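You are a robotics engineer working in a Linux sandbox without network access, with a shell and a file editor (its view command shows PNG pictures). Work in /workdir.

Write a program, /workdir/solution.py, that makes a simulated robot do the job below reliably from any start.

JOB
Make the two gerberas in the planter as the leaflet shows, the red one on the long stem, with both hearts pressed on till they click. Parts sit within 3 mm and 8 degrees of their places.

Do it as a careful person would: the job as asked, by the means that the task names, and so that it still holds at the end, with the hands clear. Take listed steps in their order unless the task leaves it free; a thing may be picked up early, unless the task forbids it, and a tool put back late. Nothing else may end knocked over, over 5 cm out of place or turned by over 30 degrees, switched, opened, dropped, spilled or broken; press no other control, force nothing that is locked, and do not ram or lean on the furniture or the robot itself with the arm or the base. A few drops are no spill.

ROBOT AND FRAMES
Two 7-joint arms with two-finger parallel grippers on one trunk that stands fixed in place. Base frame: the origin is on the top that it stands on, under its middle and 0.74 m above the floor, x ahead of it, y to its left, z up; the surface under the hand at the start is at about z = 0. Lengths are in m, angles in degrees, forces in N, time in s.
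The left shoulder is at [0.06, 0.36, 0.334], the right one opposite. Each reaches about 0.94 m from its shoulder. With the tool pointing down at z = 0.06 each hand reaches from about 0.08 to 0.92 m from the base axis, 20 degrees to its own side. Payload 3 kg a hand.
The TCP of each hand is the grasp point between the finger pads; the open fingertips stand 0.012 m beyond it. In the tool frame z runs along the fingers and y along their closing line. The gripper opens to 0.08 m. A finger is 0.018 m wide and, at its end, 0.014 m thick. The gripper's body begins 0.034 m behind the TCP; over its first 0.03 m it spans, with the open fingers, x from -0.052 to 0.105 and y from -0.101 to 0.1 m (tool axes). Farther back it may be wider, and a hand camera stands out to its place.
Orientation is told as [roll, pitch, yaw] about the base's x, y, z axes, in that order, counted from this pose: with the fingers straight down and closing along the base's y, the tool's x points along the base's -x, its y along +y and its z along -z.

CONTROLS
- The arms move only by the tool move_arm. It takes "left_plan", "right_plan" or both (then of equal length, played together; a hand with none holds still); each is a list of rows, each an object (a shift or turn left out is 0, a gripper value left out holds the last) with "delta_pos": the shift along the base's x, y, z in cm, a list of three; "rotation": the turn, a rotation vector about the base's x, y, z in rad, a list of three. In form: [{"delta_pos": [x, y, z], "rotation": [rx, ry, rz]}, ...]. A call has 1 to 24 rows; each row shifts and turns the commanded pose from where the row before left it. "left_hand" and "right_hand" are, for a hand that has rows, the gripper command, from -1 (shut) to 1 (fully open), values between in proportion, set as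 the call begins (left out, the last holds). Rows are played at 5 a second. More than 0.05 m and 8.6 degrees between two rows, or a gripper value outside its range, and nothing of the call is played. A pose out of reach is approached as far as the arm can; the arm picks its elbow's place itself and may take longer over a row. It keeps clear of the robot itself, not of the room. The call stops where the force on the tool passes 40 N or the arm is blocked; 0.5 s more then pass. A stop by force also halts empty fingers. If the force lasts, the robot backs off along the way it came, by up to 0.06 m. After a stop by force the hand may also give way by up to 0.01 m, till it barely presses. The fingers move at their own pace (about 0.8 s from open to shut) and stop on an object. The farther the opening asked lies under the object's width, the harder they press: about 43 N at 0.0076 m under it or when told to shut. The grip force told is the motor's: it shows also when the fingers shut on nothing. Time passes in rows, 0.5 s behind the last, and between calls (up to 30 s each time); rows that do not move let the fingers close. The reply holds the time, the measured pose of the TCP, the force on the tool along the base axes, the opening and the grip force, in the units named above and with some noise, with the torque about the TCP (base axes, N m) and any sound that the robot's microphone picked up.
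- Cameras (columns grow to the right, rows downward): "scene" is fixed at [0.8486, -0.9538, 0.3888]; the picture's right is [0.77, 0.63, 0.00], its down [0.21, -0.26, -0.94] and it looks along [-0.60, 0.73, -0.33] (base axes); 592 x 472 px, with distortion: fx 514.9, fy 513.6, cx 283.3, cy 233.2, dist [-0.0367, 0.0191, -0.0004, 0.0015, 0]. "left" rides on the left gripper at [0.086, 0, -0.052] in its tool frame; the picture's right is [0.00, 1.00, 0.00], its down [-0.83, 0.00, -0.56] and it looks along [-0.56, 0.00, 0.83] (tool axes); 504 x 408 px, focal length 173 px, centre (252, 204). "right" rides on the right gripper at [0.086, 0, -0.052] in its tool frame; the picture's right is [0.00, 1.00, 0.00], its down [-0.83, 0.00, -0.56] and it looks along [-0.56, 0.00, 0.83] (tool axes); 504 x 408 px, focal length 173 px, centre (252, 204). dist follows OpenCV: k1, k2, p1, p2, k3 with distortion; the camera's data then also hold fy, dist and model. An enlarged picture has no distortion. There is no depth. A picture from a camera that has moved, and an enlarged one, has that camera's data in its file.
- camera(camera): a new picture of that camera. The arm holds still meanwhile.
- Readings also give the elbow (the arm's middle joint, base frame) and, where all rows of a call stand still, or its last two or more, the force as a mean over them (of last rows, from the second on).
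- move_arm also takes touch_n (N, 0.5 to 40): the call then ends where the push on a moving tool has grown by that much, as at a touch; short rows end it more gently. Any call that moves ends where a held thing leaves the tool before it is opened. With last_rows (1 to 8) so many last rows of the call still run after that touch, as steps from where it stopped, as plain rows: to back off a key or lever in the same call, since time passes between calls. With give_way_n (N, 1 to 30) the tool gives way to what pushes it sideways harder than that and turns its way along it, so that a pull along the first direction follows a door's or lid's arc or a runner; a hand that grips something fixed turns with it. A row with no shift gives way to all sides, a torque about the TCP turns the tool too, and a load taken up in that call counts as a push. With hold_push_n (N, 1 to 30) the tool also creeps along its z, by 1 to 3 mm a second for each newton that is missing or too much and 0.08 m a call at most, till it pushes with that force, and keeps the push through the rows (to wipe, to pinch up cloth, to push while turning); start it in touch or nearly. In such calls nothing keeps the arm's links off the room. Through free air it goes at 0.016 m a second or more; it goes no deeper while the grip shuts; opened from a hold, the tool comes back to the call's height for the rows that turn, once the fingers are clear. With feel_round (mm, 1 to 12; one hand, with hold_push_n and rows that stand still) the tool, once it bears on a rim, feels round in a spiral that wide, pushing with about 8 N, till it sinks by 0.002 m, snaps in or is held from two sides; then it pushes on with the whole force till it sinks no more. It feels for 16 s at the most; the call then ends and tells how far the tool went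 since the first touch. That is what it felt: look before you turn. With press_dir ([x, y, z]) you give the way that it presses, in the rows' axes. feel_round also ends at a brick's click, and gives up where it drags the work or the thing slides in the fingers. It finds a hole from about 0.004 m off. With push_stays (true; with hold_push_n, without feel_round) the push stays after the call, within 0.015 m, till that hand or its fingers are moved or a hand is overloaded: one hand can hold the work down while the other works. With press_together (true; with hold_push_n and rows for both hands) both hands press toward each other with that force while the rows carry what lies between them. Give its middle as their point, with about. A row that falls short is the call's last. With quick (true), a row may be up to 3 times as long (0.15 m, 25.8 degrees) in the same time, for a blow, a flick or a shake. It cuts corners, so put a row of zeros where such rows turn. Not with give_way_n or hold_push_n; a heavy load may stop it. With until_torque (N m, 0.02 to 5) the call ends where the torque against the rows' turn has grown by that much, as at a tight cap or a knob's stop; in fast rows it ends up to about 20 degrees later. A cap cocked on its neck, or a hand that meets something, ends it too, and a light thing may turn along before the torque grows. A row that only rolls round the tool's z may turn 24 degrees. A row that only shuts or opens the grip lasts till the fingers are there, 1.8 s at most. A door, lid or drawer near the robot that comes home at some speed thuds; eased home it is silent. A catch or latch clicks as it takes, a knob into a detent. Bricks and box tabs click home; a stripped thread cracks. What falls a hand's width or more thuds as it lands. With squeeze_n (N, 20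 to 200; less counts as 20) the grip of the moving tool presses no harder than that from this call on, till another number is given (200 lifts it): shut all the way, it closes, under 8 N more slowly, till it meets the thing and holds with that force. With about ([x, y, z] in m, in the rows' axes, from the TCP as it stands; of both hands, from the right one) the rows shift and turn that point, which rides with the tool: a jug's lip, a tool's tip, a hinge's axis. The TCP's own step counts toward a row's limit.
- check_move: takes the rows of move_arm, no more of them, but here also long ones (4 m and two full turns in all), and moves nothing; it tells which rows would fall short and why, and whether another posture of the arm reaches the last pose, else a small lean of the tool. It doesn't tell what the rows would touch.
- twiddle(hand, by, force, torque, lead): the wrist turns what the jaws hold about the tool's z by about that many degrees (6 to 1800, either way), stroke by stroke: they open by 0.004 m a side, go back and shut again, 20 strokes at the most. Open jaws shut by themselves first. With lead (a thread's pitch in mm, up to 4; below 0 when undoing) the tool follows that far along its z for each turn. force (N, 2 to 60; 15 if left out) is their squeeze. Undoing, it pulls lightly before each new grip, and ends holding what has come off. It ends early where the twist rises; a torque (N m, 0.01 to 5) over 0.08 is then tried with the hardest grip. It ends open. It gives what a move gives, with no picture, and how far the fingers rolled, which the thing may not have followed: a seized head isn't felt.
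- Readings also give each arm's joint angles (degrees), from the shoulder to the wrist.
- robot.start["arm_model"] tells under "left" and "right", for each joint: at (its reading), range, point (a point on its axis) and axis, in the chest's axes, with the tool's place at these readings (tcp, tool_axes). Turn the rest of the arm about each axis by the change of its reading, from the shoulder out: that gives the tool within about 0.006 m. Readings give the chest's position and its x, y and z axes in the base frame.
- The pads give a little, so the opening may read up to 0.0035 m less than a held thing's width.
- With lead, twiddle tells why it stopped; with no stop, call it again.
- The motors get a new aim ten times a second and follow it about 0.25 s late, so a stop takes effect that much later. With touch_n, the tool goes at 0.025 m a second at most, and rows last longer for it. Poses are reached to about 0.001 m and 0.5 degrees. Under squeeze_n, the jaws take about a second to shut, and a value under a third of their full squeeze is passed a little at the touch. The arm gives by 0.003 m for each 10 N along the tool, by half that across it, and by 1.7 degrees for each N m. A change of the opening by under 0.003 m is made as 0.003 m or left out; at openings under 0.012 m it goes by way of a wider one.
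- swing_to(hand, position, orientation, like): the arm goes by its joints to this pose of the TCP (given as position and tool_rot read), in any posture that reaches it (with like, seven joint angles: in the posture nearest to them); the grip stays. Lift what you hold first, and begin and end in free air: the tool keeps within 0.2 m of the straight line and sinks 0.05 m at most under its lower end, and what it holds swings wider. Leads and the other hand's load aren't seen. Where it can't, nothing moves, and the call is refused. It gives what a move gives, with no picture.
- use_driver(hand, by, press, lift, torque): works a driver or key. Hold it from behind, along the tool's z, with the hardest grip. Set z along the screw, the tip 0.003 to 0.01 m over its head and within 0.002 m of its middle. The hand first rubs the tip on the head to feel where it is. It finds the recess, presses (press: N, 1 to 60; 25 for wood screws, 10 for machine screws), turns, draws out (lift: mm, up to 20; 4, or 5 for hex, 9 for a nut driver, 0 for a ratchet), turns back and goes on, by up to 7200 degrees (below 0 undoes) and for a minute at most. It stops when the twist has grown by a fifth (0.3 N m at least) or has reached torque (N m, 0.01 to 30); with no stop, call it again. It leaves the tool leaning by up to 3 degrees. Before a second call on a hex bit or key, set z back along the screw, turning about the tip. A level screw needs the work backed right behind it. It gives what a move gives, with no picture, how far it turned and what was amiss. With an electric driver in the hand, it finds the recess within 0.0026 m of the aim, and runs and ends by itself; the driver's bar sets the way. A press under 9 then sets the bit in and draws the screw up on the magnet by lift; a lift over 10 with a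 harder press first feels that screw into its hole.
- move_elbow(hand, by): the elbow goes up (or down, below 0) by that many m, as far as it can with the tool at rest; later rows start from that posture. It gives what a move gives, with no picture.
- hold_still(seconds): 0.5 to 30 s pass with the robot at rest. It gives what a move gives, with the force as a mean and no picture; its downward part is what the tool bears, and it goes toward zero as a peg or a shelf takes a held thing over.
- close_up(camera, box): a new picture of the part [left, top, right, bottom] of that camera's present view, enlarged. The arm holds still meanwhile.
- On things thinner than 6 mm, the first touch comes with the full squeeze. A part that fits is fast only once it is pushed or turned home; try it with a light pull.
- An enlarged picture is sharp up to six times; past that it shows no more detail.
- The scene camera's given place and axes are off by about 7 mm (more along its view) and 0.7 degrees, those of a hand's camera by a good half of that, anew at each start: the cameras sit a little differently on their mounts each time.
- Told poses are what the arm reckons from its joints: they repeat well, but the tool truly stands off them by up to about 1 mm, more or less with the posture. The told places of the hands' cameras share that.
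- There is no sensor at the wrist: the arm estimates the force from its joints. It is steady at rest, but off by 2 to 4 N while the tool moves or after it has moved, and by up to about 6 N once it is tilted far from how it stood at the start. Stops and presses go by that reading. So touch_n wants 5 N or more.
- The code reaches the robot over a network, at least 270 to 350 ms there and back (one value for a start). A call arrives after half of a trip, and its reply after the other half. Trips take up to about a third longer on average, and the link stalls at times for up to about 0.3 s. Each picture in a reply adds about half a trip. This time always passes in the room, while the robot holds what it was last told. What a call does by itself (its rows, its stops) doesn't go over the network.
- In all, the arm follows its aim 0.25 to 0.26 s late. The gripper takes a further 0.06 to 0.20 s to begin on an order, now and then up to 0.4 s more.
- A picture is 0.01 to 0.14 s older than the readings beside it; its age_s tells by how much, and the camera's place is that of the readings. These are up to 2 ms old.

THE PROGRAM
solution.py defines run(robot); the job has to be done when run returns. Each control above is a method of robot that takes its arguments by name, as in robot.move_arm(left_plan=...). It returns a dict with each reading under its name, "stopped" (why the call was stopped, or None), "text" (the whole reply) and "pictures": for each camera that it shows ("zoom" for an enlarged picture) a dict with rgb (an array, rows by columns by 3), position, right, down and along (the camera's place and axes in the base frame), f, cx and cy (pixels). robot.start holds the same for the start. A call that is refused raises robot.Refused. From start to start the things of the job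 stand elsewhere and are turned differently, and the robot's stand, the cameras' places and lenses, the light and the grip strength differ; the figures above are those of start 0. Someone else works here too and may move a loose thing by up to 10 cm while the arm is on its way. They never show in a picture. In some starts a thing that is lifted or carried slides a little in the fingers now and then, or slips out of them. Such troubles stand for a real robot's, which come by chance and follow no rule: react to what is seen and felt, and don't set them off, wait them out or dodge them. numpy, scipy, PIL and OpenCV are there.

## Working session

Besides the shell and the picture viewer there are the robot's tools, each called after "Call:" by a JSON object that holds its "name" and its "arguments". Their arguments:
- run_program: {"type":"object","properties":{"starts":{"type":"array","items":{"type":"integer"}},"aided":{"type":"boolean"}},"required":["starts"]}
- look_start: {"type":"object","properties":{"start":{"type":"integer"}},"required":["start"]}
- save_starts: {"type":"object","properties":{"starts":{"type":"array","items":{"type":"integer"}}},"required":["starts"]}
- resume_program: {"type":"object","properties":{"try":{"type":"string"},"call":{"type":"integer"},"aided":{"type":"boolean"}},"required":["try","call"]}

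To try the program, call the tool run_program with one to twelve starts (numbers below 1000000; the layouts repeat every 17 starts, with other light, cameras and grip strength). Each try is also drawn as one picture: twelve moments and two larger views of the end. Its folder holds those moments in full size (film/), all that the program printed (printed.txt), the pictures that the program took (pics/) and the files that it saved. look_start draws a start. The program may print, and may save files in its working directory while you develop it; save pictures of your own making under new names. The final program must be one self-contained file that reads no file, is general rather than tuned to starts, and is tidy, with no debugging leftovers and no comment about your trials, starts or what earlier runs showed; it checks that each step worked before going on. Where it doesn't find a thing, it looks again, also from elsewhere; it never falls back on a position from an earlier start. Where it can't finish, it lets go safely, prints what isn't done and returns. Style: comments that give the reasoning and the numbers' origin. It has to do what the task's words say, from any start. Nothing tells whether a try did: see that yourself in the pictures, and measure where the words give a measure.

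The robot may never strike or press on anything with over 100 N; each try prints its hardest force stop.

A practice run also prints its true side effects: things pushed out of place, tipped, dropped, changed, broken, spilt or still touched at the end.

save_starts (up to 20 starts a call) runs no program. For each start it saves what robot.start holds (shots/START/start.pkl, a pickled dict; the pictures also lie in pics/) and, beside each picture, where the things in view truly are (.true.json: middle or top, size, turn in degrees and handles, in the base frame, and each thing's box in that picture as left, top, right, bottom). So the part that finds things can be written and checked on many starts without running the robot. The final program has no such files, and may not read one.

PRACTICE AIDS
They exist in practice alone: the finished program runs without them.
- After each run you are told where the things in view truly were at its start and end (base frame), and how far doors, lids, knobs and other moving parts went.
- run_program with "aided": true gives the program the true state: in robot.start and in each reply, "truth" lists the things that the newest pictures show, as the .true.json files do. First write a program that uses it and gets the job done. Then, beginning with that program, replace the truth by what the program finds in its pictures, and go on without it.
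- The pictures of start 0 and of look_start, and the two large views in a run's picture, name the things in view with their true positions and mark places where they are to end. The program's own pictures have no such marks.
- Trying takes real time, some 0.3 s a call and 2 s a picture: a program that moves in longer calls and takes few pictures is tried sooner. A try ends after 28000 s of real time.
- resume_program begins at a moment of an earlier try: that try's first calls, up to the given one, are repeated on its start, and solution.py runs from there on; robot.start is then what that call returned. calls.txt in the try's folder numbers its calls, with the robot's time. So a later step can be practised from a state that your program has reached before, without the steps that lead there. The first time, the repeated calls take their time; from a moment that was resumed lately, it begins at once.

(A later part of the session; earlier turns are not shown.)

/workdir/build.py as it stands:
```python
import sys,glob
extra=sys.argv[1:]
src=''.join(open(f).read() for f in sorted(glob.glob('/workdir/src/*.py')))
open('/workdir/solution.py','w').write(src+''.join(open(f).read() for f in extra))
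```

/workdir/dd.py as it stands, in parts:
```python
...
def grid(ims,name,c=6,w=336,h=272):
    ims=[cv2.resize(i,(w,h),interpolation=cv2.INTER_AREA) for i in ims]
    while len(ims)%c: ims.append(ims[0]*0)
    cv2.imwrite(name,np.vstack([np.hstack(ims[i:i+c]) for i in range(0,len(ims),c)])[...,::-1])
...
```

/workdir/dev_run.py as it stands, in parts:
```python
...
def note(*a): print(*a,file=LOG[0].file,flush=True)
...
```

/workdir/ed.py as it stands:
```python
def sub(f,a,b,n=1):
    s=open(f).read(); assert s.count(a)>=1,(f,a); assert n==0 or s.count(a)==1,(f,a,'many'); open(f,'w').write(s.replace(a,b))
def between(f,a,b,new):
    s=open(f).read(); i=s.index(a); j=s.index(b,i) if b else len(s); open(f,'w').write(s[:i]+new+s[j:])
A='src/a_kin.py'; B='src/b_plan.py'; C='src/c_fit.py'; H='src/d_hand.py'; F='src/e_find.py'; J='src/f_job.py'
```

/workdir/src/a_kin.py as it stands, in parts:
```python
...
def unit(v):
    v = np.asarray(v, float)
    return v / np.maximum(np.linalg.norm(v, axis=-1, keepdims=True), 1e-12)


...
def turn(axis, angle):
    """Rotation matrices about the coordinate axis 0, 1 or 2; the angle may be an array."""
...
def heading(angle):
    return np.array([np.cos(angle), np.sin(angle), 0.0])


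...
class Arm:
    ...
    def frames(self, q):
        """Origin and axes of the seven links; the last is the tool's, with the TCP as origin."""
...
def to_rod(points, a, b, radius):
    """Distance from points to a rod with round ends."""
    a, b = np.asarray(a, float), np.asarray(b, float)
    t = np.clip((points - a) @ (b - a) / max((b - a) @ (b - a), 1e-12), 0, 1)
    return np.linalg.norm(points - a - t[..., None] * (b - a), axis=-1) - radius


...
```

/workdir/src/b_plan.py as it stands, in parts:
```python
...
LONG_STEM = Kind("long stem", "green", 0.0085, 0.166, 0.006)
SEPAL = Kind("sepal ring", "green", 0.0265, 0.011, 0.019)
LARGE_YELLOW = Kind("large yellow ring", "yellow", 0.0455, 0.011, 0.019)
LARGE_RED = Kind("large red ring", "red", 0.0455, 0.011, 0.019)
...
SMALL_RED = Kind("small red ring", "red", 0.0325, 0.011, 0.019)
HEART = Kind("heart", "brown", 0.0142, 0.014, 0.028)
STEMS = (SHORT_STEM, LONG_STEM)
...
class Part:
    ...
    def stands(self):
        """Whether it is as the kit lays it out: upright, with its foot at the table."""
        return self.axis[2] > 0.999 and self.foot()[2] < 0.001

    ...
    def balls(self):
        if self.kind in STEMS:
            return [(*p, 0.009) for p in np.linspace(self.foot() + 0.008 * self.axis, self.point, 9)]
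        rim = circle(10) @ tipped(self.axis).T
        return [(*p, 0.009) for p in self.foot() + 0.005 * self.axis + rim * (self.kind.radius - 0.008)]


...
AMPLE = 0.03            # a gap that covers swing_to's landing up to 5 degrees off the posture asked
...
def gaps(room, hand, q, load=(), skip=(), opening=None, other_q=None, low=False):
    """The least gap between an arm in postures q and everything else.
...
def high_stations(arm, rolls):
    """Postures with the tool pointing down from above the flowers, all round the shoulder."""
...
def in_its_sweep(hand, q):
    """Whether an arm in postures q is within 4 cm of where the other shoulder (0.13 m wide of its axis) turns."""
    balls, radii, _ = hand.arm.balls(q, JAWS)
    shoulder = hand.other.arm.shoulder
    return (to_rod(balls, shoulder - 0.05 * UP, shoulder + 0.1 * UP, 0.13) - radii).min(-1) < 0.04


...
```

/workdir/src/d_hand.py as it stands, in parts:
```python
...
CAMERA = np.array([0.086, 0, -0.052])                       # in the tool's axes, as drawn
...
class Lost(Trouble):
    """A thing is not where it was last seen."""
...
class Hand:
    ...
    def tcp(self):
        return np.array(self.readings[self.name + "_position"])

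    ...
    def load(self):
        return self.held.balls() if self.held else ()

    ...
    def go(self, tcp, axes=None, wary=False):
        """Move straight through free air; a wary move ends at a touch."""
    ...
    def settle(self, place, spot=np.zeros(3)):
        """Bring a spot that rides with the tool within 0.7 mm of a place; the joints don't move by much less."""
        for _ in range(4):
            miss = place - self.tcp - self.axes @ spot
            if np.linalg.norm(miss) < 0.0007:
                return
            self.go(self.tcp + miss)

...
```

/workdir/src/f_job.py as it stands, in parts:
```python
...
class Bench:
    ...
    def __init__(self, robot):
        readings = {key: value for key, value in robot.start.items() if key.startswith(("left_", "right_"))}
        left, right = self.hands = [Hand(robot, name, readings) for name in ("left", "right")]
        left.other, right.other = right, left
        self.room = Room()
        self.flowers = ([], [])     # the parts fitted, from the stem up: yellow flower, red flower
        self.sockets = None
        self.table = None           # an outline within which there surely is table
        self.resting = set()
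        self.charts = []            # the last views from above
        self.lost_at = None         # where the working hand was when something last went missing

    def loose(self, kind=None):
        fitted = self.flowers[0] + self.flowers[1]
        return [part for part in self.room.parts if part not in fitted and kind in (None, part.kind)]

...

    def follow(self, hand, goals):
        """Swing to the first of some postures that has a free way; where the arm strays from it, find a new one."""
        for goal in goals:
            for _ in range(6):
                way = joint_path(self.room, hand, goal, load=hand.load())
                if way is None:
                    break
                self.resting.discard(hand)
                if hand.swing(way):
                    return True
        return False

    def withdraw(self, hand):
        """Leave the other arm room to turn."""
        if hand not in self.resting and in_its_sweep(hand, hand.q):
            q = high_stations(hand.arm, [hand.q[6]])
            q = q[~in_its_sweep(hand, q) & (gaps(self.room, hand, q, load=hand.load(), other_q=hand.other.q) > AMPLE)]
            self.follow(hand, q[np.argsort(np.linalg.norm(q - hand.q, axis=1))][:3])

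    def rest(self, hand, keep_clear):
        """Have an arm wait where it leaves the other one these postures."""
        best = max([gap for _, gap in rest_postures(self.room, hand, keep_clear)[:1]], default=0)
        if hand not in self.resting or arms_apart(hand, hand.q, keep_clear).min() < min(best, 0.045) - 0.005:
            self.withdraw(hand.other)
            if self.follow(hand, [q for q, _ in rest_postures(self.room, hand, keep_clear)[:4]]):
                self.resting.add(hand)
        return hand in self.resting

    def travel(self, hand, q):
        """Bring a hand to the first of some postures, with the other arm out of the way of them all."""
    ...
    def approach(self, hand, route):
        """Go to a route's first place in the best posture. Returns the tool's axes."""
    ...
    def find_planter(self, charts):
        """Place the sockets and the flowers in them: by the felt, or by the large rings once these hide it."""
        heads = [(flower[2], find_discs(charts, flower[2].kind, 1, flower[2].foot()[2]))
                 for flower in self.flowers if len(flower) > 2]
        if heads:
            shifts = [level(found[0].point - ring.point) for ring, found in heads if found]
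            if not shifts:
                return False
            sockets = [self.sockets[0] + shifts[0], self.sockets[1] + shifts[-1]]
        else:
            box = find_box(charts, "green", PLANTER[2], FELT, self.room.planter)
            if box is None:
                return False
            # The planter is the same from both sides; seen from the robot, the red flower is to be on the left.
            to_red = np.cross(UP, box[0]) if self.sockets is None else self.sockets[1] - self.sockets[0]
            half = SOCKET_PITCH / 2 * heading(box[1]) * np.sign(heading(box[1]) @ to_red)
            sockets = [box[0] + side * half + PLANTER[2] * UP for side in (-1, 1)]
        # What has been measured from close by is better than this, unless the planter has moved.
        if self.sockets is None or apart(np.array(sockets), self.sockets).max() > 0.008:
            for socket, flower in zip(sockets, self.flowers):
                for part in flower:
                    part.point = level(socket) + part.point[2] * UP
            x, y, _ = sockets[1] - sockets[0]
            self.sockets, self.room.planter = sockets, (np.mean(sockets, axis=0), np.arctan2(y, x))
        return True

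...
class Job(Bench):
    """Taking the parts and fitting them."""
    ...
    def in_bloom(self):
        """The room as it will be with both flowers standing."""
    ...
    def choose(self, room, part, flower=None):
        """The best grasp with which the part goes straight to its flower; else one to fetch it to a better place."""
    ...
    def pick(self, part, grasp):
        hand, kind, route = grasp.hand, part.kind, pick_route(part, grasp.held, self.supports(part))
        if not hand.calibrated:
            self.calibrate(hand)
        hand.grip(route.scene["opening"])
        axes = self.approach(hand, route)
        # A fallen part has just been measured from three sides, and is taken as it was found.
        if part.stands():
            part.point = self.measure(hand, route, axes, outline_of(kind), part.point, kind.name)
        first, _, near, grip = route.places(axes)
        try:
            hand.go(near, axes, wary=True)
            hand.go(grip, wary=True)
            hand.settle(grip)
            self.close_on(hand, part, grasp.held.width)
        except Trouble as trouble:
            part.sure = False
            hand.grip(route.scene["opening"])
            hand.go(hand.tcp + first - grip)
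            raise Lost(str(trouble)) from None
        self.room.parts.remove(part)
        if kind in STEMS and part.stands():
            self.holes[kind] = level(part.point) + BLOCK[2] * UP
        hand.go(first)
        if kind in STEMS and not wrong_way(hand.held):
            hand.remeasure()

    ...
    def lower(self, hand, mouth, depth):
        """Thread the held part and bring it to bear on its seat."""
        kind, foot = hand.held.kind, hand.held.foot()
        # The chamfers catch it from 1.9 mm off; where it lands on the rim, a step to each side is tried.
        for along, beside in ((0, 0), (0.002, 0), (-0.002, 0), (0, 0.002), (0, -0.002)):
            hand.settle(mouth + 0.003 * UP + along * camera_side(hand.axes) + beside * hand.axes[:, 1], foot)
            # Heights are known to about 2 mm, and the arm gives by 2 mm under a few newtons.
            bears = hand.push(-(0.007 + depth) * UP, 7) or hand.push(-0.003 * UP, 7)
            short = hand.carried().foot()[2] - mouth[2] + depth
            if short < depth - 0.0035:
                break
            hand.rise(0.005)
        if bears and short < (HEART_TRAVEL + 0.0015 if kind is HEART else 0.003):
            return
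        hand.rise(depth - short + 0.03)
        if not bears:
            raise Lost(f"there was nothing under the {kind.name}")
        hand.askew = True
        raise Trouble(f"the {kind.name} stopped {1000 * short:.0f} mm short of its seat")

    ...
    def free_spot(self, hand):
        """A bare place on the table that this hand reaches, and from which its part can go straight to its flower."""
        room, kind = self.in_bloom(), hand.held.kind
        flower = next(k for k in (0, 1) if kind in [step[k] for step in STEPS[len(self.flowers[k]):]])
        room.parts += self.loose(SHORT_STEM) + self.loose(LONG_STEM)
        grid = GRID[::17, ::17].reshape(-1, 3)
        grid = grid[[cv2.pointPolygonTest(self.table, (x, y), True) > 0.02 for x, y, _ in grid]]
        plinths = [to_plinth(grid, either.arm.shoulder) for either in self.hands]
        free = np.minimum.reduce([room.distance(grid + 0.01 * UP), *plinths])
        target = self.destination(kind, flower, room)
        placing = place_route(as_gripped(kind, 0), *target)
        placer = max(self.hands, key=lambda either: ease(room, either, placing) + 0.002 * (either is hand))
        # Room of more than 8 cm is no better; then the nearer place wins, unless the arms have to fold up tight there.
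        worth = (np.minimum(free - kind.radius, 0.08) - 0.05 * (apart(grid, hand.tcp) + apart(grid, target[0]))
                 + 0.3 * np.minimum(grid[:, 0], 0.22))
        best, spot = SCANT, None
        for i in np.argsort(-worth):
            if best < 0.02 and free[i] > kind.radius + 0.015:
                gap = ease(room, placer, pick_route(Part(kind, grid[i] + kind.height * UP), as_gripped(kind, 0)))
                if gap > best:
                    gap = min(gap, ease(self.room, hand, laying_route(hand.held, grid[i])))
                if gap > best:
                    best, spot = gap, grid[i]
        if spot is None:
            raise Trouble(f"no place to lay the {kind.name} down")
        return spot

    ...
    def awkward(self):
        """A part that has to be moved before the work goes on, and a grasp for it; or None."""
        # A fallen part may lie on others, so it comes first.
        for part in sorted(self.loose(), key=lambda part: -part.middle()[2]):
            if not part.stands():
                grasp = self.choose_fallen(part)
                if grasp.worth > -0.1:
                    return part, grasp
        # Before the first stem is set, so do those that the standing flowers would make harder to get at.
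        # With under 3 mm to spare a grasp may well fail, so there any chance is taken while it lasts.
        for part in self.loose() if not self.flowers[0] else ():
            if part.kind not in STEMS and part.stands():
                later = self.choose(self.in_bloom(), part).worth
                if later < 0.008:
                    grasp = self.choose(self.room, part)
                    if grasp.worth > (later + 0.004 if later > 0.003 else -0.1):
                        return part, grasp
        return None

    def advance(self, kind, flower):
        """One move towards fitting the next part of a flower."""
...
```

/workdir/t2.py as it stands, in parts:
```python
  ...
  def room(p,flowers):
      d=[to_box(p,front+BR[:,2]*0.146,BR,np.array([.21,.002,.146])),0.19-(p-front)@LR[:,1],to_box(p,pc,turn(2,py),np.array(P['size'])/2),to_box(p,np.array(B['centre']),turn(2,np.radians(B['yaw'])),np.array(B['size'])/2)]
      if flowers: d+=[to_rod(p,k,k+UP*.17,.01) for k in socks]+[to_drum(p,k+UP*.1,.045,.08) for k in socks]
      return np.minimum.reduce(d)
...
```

```bash
cd /workdir; cp -r src src_bak8; cat > /tmp/e.py <<'EOF'
from ed import *
between(J,'    def withdraw(self, hand):','    def rest(self, hand, keep_clear):','''    def retreats(self, hand):
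        """Postures above the flowers in which an arm leaves the other one room to turn."""
        q = high_stations(hand.arm, [hand.q[6]])
        return q[~in_its_sweep(hand, q) & (gaps(self.room, hand, q, load=hand.load(), other_q=hand.other.q) > AMPLE)]

    def withdraw(self, hand):
        if hand not in self.resting and in_its_sweep(hand, hand.q):
            q = self.retreats(hand)
            self.follow(hand, q[np.argsort(np.linalg.norm(q - hand.q, axis=1))][:3])

    def stand_back(self, hand):
        """Take a laden hand out of the other one's view of the planter; 0.15 m bares all that it can have been moved.
        The hand stays low and over the table, as its part may drop."""
        q = self.retreats(hand)
        (balls, radii, link), tcp = hand.arm.balls(q), hand.arm.frames(q)[6][0]
        off = to_rod(balls, self.room.planter[0], hand.other.tcp + hand.other.axes @ CAMERA, 0) - radii
        worth = np.minimum(off[:, link >= 2].min(-1), 0.15) + np.minimum(self.on_table(tcp), 0.05) - 0.2 * tcp[:, 2]
        self.follow(hand, q[np.argsort(-worth)][:3])

''')
sub(J,'''    def follow(self, hand, goals):''','''    def on_table(self, places):
        """How far places lie within the table's sure outline."""
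        return np.array([cv2.pointPolygonTest(self.table, (x, y), True) for x, y, _ in places])

    def follow(self, hand, goals):''')
sub(J,'''        grid = grid[[cv2.pointPolygonTest(self.table, (x, y), True) > 0.02 for x, y, _ in grid]]
''','''        grid = grid[self.on_table(grid) > 0.02]
''')
sub(J,'''                    self.resting.add(hand)
            overviews +=''','''                    self.resting.add(hand)
                if hand.other.held:
                    self.stand_back(hand.other)
            overviews +=''')
sub(J,'''        self.charts = []            # the last views from above
''','''        self.handy = []             # loose parts that can stay where they are while the flowers grow
        self.charts = []            # the last views from above
''')
sub(J,'''            self.sockets, self.room.planter = sockets, (np.mean(sockets, axis=0), np.arctan2(y, x))
''','''            self.sockets, self.room.planter, self.handy = sockets, (np.mean(sockets, axis=0), np.arctan2(y, x)), []
''')
between(J,'        # Before the first stem is set, so do those','        return None\n\n    def advance','''        # So do those that the standing flowers would make harder to get at.
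        # With under 3 mm to spare a grasp may well fail, so there any chance is taken while it lasts.
        for part in self.loose():
            if part.kind not in STEMS and part.stands() and part not in self.handy:
                later = self.choose(self.in_bloom(), part).worth
                if later < 0.008:
                    grasp = self.choose(self.room, part)
                    if grasp.worth > (later + 0.004 if later > 0.003 else -0.1):
                        return part, grasp
                self.handy.append(part)
''')
sub(J,'''            hand.go(grip, wary=True)
            hand.settle(grip)
''','''            # The fingertips may just meet the petals, so the last 2 mm are a slow move of their own.
            hand.go(grip + 0.002 * unit(near - grip), wary=True)
            hand.settle(grip)
''')
sub(J,'''if kind is HEART else 0.003):
            return''','''if kind is HEART else 0.004):
            return''')
EOF
PYTHONPATH=. python3 /tmp/e.py && cat > dev_inject3.py <<'EOF'

# ---- development only: make the program believe that the planter stands elsewhere, as after a move
_thread=Job.thread; DONE=set()
def thread(self,hand,flower,route):
    kind=hand.held.kind; key=(kind,flower)
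    if key in WHEN and key not in DONE:
        DONE.add(key); rng=np.random.default_rng(len(DONE)+int(abs(hand.robot.start['pictures']['scene']['position'][0])*1e6))
        old=(list(self.sockets),self.room.planter)
        self.approach(hand,route)
        d=rng.uniform(.03,.09)*heading(rng.uniform(0,6.3)); note('>>> INJECT planter',kind.name,d.round(3))
        self.sockets=[s+d for s in self.sockets]; self.room.planter=(self.room.planter[0]+d,self.room.planter[1])
        for f in self.flowers:
            for p in f: p.point=p.point+d
        raise Lost('injected')
    return _thread(self,hand,flower,route)
Job.thread=thread
WHEN={(LONG_STEM,1),(SEPAL,1),(LARGE_YELLOW,0),(LARGE_RED,1),(SMALL_RED,1),(HEART,1)}
EOF
python3 build.py dev_truth.py dev_log.py dev_run.py && awk 'length>120' src/*.py
```

```text
(no output)
```

Call:
{"name": "run_program", "arguments": {"starts": [182]}}

```text
start 182: the program ran to its end; ended at 801 s after 517 calls; force stops 0; side effects: none; picture: runs/044_start182/film.png
truly, at the start (base frame, m): stick planter middle [0.257, 0.232, 0.026], turned -7.0 degrees; long green stem middle [0.475, 0.077, 0.083], turned -61.0 degrees; green sepal ring middle [0.66, 0.385, 0.006], turned -51.0 degrees; large red petal ring middle [0.432, 0.302, 0.006], turned -59.0 degrees; small red petal ring middle [0.068, -0.095, 0.006], turned -115.0 degrees; short green stem middle [0.388, 0.028, 0.066], turned -61.0 degrees; green sepal ring middle [0.084, 0.144, 0.006], turned -155.0 degrees; large yellow petal ring middle [0.273, -0.023, 0.006], turned -122.0 degrees; small yellow petal ring middle [0.571, 0.267, 0.006], turned -120.0 degrees; brown flower heart middle [0.493, 0.187, 0.007], turned -145.0 degrees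; brown flower heart middle [0.139, 0.083, 0.007], turned -12.0 degrees; leaflet middle [0.597, -0.041, 0.133], turned -133.0 degrees; stem block middle [0.432, 0.053, 0.015], turned -151.0 degrees
truly, at the end (base frame, m): stick planter middle [0.257, 0.232, 0.026], turned -7.0 degrees; long green stem middle [0.199, 0.239, 0.103], turned 145.0 degrees; green sepal ring middle [0.199, 0.239, 0.151], turned -116.0 degrees; large red petal ring middle [0.199, 0.239, 0.162], turned -44.0 degrees; small red petal ring middle [0.199, 0.239, 0.173], turned -160.0 degrees; short green stem middle [0.314, 0.226, 0.086], turned -46.0 degrees; green sepal ring middle [0.314, 0.226, 0.116], turned -144.0 degrees; large yellow petal ring middle [0.315, 0.226, 0.127], turned -138.0 degrees; small yellow petal ring middle [0.314, 0.225, 0.138], turned 49.0 degrees; brown flower heart middle [0.199, 0.239, 0.186], turned 175.0 degrees; brown flower heart middle [0.314, 0.226, 0.151], turned -62.0 degrees
the sepal ring has slipped out of the fingers
the large yellow ring is not where it was
Both gerberas are made.
```

```bash
cd /workdir; python3 build.py dev_truth.py dev_log.py dev_run.py dev_inject3.py
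```

```text
(no output)
```

Call:
{"name": "run_program", "arguments": {"starts": [182,174,175,173]}}

```text
start 182: the program ran to its end; ended at 950 s after 615 calls; force stops 0; side effects: none; picture: runs/045_start182/film.png
truly, at the start (base frame, m): stick planter middle [0.257, 0.232, 0.026], turned -7.0 degrees; long green stem middle [0.475, 0.077, 0.083], turned -61.0 degrees; green sepal ring middle [0.66, 0.385, 0.006], turned -51.0 degrees; large red petal ring middle [0.432, 0.302, 0.006], turned -59.0 degrees; small red petal ring middle [0.068, -0.095, 0.006], turned -115.0 degrees; short green stem middle [0.388, 0.028, 0.066], turned -61.0 degrees; green sepal ring middle [0.084, 0.144, 0.006], turned -155.0 degrees; large yellow petal ring middle [0.273, -0.023, 0.006], turned -122.0 degrees; small yellow petal ring middle [0.571, 0.267, 0.006], turned -120.0 degrees; brown flower heart middle [0.493, 0.187, 0.007], turned -145.0 degrees; brown flower heart middle [0.139, 0.083, 0.007], turned -12.0 degrees; leaflet middle [0.597, -0.041, 0.133], turned -133.0 degrees; stem block middle [0.432, 0.053, 0.015], turned -151.0 degrees
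truly, at the end (base frame, m): stick planter middle [0.257, 0.232, 0.026], turned -7.0 degrees; long green stem middle [0.199, 0.239, 0.103], turned -176.0 degrees; green sepal ring middle [0.2, 0.239, 0.151], turned 44.0 degrees; large red petal ring middle [0.2, 0.239, 0.162], turned -138.0 degrees; small red petal ring middle [0.2, 0.239, 0.173], turned 102.0 degrees; short green stem middle [0.314, 0.226, 0.086], turned -46.0 degrees; green sepal ring middle [0.314, 0.225, 0.116], turned -132.0 degrees; large yellow petal ring middle [0.315, 0.225, 0.127], turned 14.0 degrees; small yellow petal ring middle [0.315, 0.226, 0.138], turned 39.0 degrees; brown flower heart middle [0.314, 0.225, 0.151], turned -173.0 degrees; brown flower heart middle [0.2, 0.239, 0.186], turned 172.0 degrees
the sepal ring is not where it was
injected
injected
the sepal ring has slipped out of the fingers
injected
injected
the small red ring has slipped out of the fingers
injected
Both gerberas are made.

start 174: the program ran to its end; ended at 1187 s after 689 calls; force stops 0; side effects: none; picture: runs/045_start174/film.png
truly, at the start (base frame, m): stick planter middle [0.273, 0.178, 0.026], turned -128.0 degrees; long green stem middle [0.433, 0.125, 0.083], turned -46.0 degrees; green sepal ring middle [0.343, 0.392, 0.006], turned -34.0 degrees; large red petal ring middle [0.532, 0.303, 0.006], turned -162.0 degrees; small red petal ring middle [0.202, -0.219, 0.006], turned -152.0 degrees; short green stem middle [0.36, 0.056, 0.066], turned -46.0 degrees; green sepal ring middle [0.127, 0.067, 0.006], turned -36.0 degrees; large yellow petal ring middle [0.285, -0.032, 0.006], turned -46.0 degrees; small yellow petal ring middle [0.652, 0.422,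 0.006], turned -52.0 degrees; brown flower heart middle [0.404, 0.257, 0.007], turned -96.0 degrees; brown flower heart middle [0.152, 0.208, 0.007], turned -57.0 degrees; leaflet middle [0.586, 0.01, 0.133], turned -131.0 degrees; stem block middle [0.397, 0.091, 0.015], turned -136.0 degrees
truly, at the end (base frame, m): stick planter middle [0.273, 0.178, 0.026], turned -128.0 degrees; long green stem middle [0.309, 0.223, 0.103], turned 27.0 degrees; green sepal ring middle [0.237, 0.132, 0.116], turned -118.0 degrees; large red petal ring middle [0.309, 0.223, 0.162], turned 95.0 degrees; small red petal ring middle [0.309, 0.223, 0.173], turned 122.0 degrees; short green stem middle [0.237, 0.132, 0.086], turned -36.0 degrees; green sepal ring middle [0.309, 0.223, 0.151], turned -108.0 degrees; large yellow petal ring middle [0.237, 0.132, 0.127], turned -121.0 degrees; small yellow petal ring middle [0.236, 0.132, 0.138], turned -23.0 degrees; brown flower heart middle [0.309, 0.223, 0.186], turned -152.0 degrees; brown flower heart middle [0.237, 0.132, 0.151], turned 48.0 degrees
injected
injected
the sepal ring has slipped out of the fingers
injected
injected
the small red ring was not found
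injected
injected
Both gerberas are made.

start 175: the program ran to its end; ended at 1093 s after 667 calls; force stops 0; side effects: none; picture: runs/045_start175/film.png
truly, at the start (base frame, m): stick planter middle [0.238, -0.271, 0.026], turned 91.0 degrees; long green stem middle [0.349, -0.09, 0.083], turned 23.0 degrees; green sepal ring middle [0.063, -0.226, 0.006], turned -173.0 degrees; large red petal ring middle [0.225, -0.024, 0.006], turned 129.0 degrees; small red petal ring middle [0.489, -0.402, 0.006], turned -55.0 degrees; short green stem middle [0.388, -0.182, 0.066], turned 23.0 degrees; green sepal ring middle [0.344, -0.386, 0.006], turned 138.0 degrees; large yellow petal ring middle [0.61, -0.256, 0.006], turned -123.0 degrees; small yellow petal ring middle [0.29, 0.22, 0.006], turned -169.0 degrees; brown flower heart middle [0.085, 0.016, 0.007], turned -164.0 degrees; brown flower heart middle [0.477, -0.206, 0.007], turned 111.0 degrees; leaflet middle [0.596, 0.008, 0.133], turned -45.0 degrees; stem block middle [0.368, -0.136, 0.015], turned -67.0 degrees
truly, at the end (base frame, m): stick planter middle [0.238, -0.271, 0.026], turned 91.0 degrees; long green stem middle [0.237, -0.213, 0.103], turned -66.0 degrees; green sepal ring middle [0.237, -0.214, 0.151], turned -163.0 degrees; large red petal ring middle [0.237, -0.214, 0.162], turned 63.0 degrees; small red petal ring middle [0.237, -0.214, 0.173], turned -19.0 degrees; short green stem middle [0.239, -0.329, 0.086], turned 98.0 degrees; green sepal ring middle [0.239, -0.329, 0.116], turned 94.0 degrees; large yellow petal ring middle [0.239, -0.329, 0.127], turned 63.0 degrees; small yellow petal ring middle [0.239, -0.329, 0.138], turned 46.0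 degrees; brown flower heart middle [0.239, -0.329, 0.151], turned 180.0 degrees; brown flower heart middle [0.237, -0.214, 0.186], turned -9.0 degrees
injected
the fingers missed the sepal ring
injected
injected
injected
injected
injected
Both gerberas are made.

start 173: the program ran to its end; ended at 828 s after 537 calls; force stops 0; side effects: none; picture: runs/045_start173/film.png
truly, at the start (base frame, m): stick planter middle [0.22, -0.165, 0.026], turned 72.0 degrees; long green stem middle [0.338, -0.055, 0.083], turned 48.0 degrees; green sepal ring middle [0.011, -0.188, 0.006], turned 35.0 degrees; large red petal ring middle [0.31, 0.158, 0.006], turned 151.0 degrees; small red petal ring middle [0.466, -0.285, 0.006], turned 140.0 degrees; short green stem middle [0.412, -0.122, 0.066], turned 48.0 degrees; green sepal ring middle [0.456, -0.504, 0.006], turned -61.0 degrees; large yellow petal ring middle [0.541, -0.173, 0.006], turned -54.0 degrees; small yellow petal ring middle [0.077, 0.116, 0.006], turned 34.0 degrees; brown flower heart middle [0.449, -0.012, 0.007], turned 17.0 degrees; brown flower heart middle [0.385, -0.268, 0.007], turned 94.0 degrees; leaflet middle [0.606, 0.029, 0.133], turned -42.0 degrees; stem block middle [0.375, -0.089, 0.015], turned -42.0 degrees
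truly, at the end (base frame, m): 
injected
no free way for the right arm
injected
the sepal ring has slipped out of the fingers
the sepal ring is not on its seat
injected
the large yellow ring has slipped out of the fingers
the large yellow ring is not on its seat
the large yellow ring lies where no hand can take it
the large yellow ring lies where no hand can take it
the large yellow ring lies where no hand can take it
the large yellow ring could not be fitted
Not done: the yellow flower lacks its large yellow ring, small yellow ring, heart; the red flower lacks its large red ring, small red ring, heart
```

View /workdir/runs/045_start173/film.png

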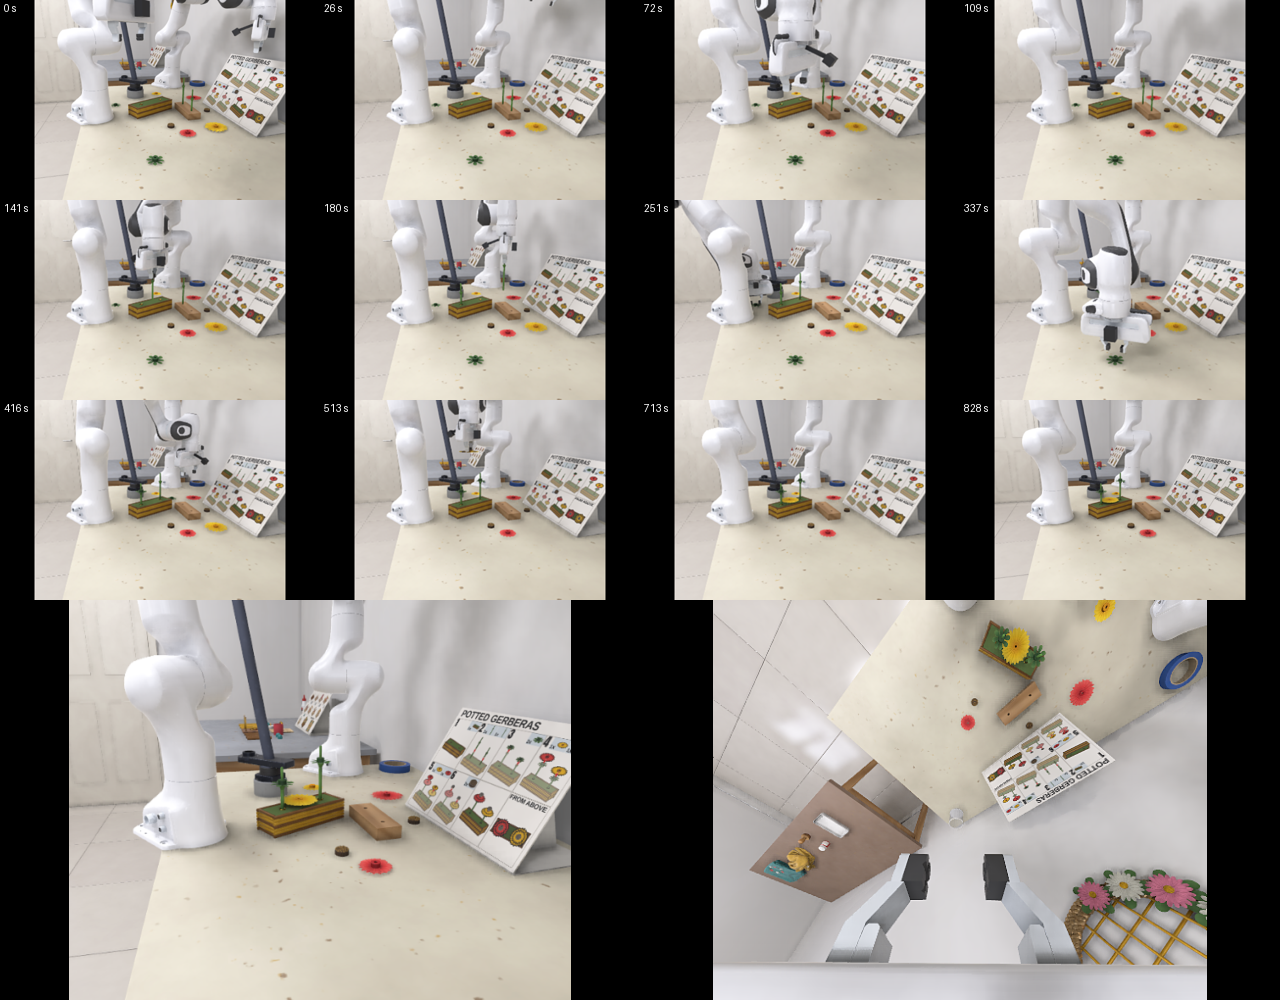

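```bash
cd /workdir; grep -n "PICK\|>>>\|SHORT" runs/045_start173/log.txt | cut -c1-200; grep -n "INJECT\|READ" runs/045_start1{74,82}/log.txt | sed 's/\[(.*)\]//' | cut -c1-200
```

```text
186:PICK short stem [ 0.412 -0.122  0.131] left worth 0.019 pitch 0.00 True tilt 0
230:SHORT short stem -0.6 calls 3 off [ 0.3 -0.4]
236:PICK long stem [ 0.338 -0.054  0.166] left worth 0.020 pitch 0.00 True tilt 0
264:>>> INJECT planter long stem [-0.023  0.053  0.   ]
265:>>> injected
291:SHORT long stem -0.9 calls 2 off [-0.1 -0.7]
297:PICK sepal ring [ 0.012 -0.186  0.011] right worth 0.015 pitch 0.50 True tilt 0
325:>>> no free way for the right arm
348:SHORT sepal ring -0.1 calls 5 off [-0.2  0.7]
354:PICK sepal ring [ 0.456 -0.504  0.011] right worth 0.020 pitch 0.00 True tilt 0
382:>>> INJECT planter sepal ring [-0.01   0.082  0.   ]
383:>>> injected
398:>>> the sepal ring has slipped out of the fingers
410:>>> the sepal ring is not on its seat
441:>>> SEARCH sepal ring [0.208 0.08  0.006] score 1.86 [0.207 0.079 0.006] tilt 0 pics 103
442:PICK sepal ring [0.207 0.079 0.011] right worth 0.020 pitch 0.00 True tilt 0
477:SHORT sepal ring -1.0 calls 2 off [0.8 0.6]
483:PICK large yellow ring [ 0.542 -0.173  0.011] left worth 0.019 pitch 0.00 True tilt 0
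511:>>> INJECT planter large yellow ring [ 0.031 -0.017  0.   ]
512:>>> injected
537:>>> the large yellow ring has slipped out of the fingers
549:>>> the large yellow ring is not on its seat
616:>>> SEARCH large yellow ring [ 0.174 -0.162  0.01 ] score 1.72 [ 0.208 -0.159  0.055] tilt 180 pics 173
627:>>> SEARCH large yellow ring [ 0.208 -0.159  0.055] score 1.83 [ 0.208 -0.159  0.055] tilt 180 pics 176
628:>>> the large yellow ring lies where no hand can take it
690:>>> SEARCH large yellow ring [ 0.208 -0.159  0.055] score 1.73 [ 0.208 -0.158  0.055] tilt 180 pics 220
691:>>> the large yellow ring lies where no hand can take it
751:>>> SEARCH large yellow ring [ 0.208 -0.158  0.055] score 1.71 [ 0.208 -0.158  0.055] tilt 180 pics 264
752:>>> the large yellow ring lies where no hand can take it
753:>>> the large yellow ring could not be fitted
756:>>> Not done: the yellow flower lacks its large yellow ring, small yellow ring, heart; the red flower lacks its large red ring, small red ring, heart
runs/045_start174/log.txt:23:READ True  [0.273 0.175 0.052]
runs/045_start174/log.txt:184:READ True  [0.272 0.177 0.052]
runs/045_start174/log.txt:255:>>> INJECT planter long stem [-0.077 -0.028  0.   ]
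runs/045_start174/log.txt:267:READ True  [0.272 0.176 0.052]
runs/045_start174/log.txt:356:>>> INJECT planter sepal ring [-0.065  0.053  0.   ]
runs/045_start174/log.txt:368:READ True  [0.272 0.178 0.052]
runs/045_start174/log.txt:451:>>> INJECT planter large yellow ring [0.067 0.036 0.   ]
runs/045_start174/log.txt:462:READ False  [0.272 0.176 0.052]
runs/045_start174/log.txt:471:READ True  [0.272 0.176 0.052]
runs/045_start174/log.txt:516:>>> INJECT planter large red ring [0.058 0.056 0.   ]
runs/045_start174/log.txt:527:READ True  [0.272 0.173 0.052]
runs/045_start174/log.txt:716:READ True  [0.272 0.173 0.052]
runs/045_start174/log.txt:795:>>> INJECT planter small red ring [-0.048 -0.064  0.   ]
runs/045_start174/log.txt:806:READ True  [0.274 0.176 0.052]
runs/045_start174/log.txt:925:>>> INJECT planter heart [0.06 0.03 0.  ]
runs/045_start174/log.txt:937:READ True [] [0.273 0.176 0.052]
runs/045_start182/log.txt:24:READ True  [0.253 0.228 0.052]
runs/045_start182/log.txt:184:READ True  [0.253 0.228 0.052]
runs/045_start182/log.txt:264:READ True  [0.257 0.23  0.052]
runs/045_start182/log.txt:339:>>> INJECT planter long stem [ 0.016 -0.046  0.   ]
runs/045_start182/log.txt:351:READ True  [0.26  0.232 0.052]
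runs/045_start182/log.txt:450:>>> INJECT planter sepal ring [-0.07   0.037  0.   ]
runs/045_start182/log.txt:463:READ True  [0.256 0.228 0.052]
runs/045_start182/log.txt:485:READ True  [0.256 0.228 0.052]
runs/045_start182/log.txt:581:>>> INJECT planter large yellow ring [-0.047 -0.04   0.   ]
runs/045_start182/log.txt:593:READ True  [0.258 0.232 0.052]
runs/045_start182/log.txt:638:>>> INJECT planter large red ring [ 0.005 -0.056  0.   ]
runs/045_start182/log.txt:650:READ True  [0.26  0.23  0.052]
runs/045_start182/log.txt:760:READ True  [0.26  0.23  0.052]
runs/045_start182/log.txt:890:>>> INJECT planter heart [ 0.045 -0.073  0.   ]
runs/045_start182/log.txt:902:READ True [] [0.259 0.23  0.052]
```

```bash
cd /workdir; for r in runs/03[3-9]* runs/04*; do [ -f $r/log.txt ] && grep -A0 "slipped out" $r/log.txt >/dev/null && { awk -v r=$r '/slipped out/{s=1; k=$0} s&&/SEARCH/{print r, $0; s=0} s&&/^SHORT|^PICK/{print r, k, "->", $1; s=0}' $r/log.txt; }; done | sed 's/runs\///; s/>>> SEARCH//; s/pics.*//' | cut -c1-130; grep -n "fingers missed" -B12 runs/045_start175/log.txt | cut -c1-170
```

```text
033_start123  sepal ring [0.268 0.36  0.006] score 1.81 [0.266 0.362 0.006] tilt 0 
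033_start125  large yellow ring [ 0.402 -0.017  0.006] score 1.98 [ 0.403 -0.017  0.006] tilt 0 
034_start129  sepal ring [ 0.498 -0.502  0.006] score 1.80 [ 0.5   -0.501  0.006] tilt 0 
034_start133  large yellow ring [ 0.374 -0.295  0.006] score 2.10 [ 0.375 -0.296  0.006] tilt 0 
035_start121 >>> the short stem has slipped out of the fingers -> PICK
035_start121 >>> the sepal ring has slipped out of the fingers -> PICK
035_start121 >>> the sepal ring has slipped out of the fingers -> PICK
035_start121 >>> the large yellow ring has slipped out of the fingers -> PICK
035_start121 >>> the large red ring has slipped out of the fingers -> PICK
035_start121 >>> the small yellow ring has slipped out of the fingers -> PICK
035_start121  small red ring [0.346 0.194 0.055] score 2.13 [0.331 0.188 0.056] tilt 0 
035_start121 >>> the heart has slipped out of the fingers -> PICK
035_start130 >>> the short stem has slipped out of the fingers -> PICK
035_start130 >>> the long stem has slipped out of the fingers -> PICK
035_start130 >>> the sepal ring has slipped out of the fingers -> PICK
035_start130 >>> the sepal ring has slipped out of the fingers -> PICK
035_start130 >>> the large yellow ring has slipped out of the fingers -> PICK
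035_start130 >>> the large red ring has slipped out of the fingers -> PICK
035_start130 >>> the small yellow ring has slipped out of the fingers -> PICK
035_start130  small red ring [-0.027 -0.185  0.01 ] score 2.03 [-0.042 -0.195  0.006] tilt 180 
035_start130 >>> the heart has slipped out of the fingers -> PICK
037_start136  heart [ 0.305 -0.033  0.007] score 2.16 [ 0.307 -0.03   0.007] tilt 0 
037_start141  small yellow ring [0.242 0.02  0.006] score 2.03 [0.242 0.02  0.006] tilt 0 
038_start148  small yellow ring [0.457 0.214 0.006] score 1.93 [0.456 0.214 0.006] tilt 180 
038_start148  small red ring [0.332 0.37  0.006] score 2.03 [0.333 0.369 0.006] tilt 0 
038_start158  sepal ring [ 0.366 -0.369  0.006] score 1.70 [ 0.368 -0.369  0.006] tilt 0 
038_start158  sepal ring [0.244 0.065 0.006] score 1.57 [0.243 0.064 0.006] tilt 180 
042_start165  sepal ring [0.242 0.166 0.006] score 1.81 [0.242 0.17  0.006] tilt 0 
042_start166  heart [ 0.159 -0.043  0.007] score 2.15 [ 0.159 -0.044  0.007] tilt 0 
042_start168 >>> the sepal ring has slipped out of the fingers -> PICK
043_start172  large red ring [0.213 0.027 0.006] score 2.12 [0.212 0.026 0.006] tilt 0 
043_start174  small red ring [ 0.279 -0.122  0.006] score 1.86 [ 0.278 -0.122  0.006] tilt 0 
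043_start175  sepal ring [ 0.163 -0.029  0.006] score 1.76 [ 0.164 -0.03   0.006] tilt 0 
043_start181  heart [0.47  0.01  0.007] score 1.90 [0.471 0.012 0.016] tilt 50 
044_start182  sepal ring [0.096 0.139 0.006] score 1.89 [0.095 0.14  0.006] tilt 0 
045_start173  sepal ring [0.208 0.08  0.006] score 1.86 [0.207 0.079 0.006] tilt 0 
045_start173  large yellow ring [ 0.174 -0.162  0.01 ] score 1.72 [ 0.208 -0.159  0.055] tilt 180 
045_start174 >>> the sepal ring has slipped out of the fingers -> PICK
045_start182  sepal ring [0.402 0.308 0.006] score 1.82 [0.399 0.31  0.008] tilt 4 
045_start182  small red ring [ 0.22  -0.009  0.006] score 2.15 [ 0.219 -0.007  0.006] tilt 0 
429-   sight 0.76 [ 0.4 -0.3  0. ] measure
430-256 609s move_arm left go<pick<pick t=443.1 [0.0795,-0.2091,0.0468] [0.0,-20.2,-70.2] F[1.1,-3.2,1.4] w=0.0752 q=[72,33,10,125,-72,9,79]  
431-257 611s move_arm left go<pick<pick t=445.0 [0.0817,-0.2196,0.0218] [0.0,-20.2,-70.1] F[1.1,-1.9,1.3] w=0.0752 q=[74,37,8,121,-75,8,82]  
432-258 612s move_arm left go<settle<pick t=446.1 [0.0829,-0.2192,0.0205] [0.1,-20.3,-70.2] F[1.3,-2.2,3.8] w=0.0752 q=[74,38,7,121,-75,8,82]  
433-259 613s move_arm left go<settle<pick t=447.1 [0.0828,-0.2195,0.0202] [0.4,-20.4,-70.2] F[1.9,-0.8,7.9] w=0.0752 q=[74,38,7,120,-76,8,83]  
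434-260 614s move_arm left go<settle<pick t=448.2 [0.0828,-0.2195,0.0202] [0.5,-20.4,-70.2] F[1.7,-0.8,7.6] w=0.0752 q=[74,38,7,120,-76,8,83]  
435-261 615s move_arm left go<settle<pick t=449.2 [0.0829,-0.2195,0.02] [0.5,-20.5,-70.3] F[0.0,-0.7,9.8] w=0.0749 q=[75,38,7,120,-76,8,83]  
436-262 616s close_up left look_at<sighted<close_on #95  
437-   sight 0.16 [  9.4 -12.5   0. ] sighted
438-263 618s move_arm left grip<close_on<pick t=451.6 [0.0838,-0.2192,0.0155] [0.2,-20.4,-70.4] F[-0.1,-2.4,-0.3] w=0.0 q=[75,38,6,120,-77,7,84]  
439-264 620s move_arm left grip<pick<pick t=453.3 [0.0837,-0.2192,0.0156] [0.2,-20.4,-70.3] F[-0.1,-2.4,-0.3] w=0.0752 q=[75,38,6,120,-77,7,84]  
440-265 622s move_arm left go<pick<pick t=455.1 [0.0723,-0.1857,0.1101] [0.1,-20.4,-70.3] F[1.0,-1.3,0.5] w=0.0752 q=[66,21,17,134,-61,11,69]  
441:>>> the fingers missed the sepal ring
```

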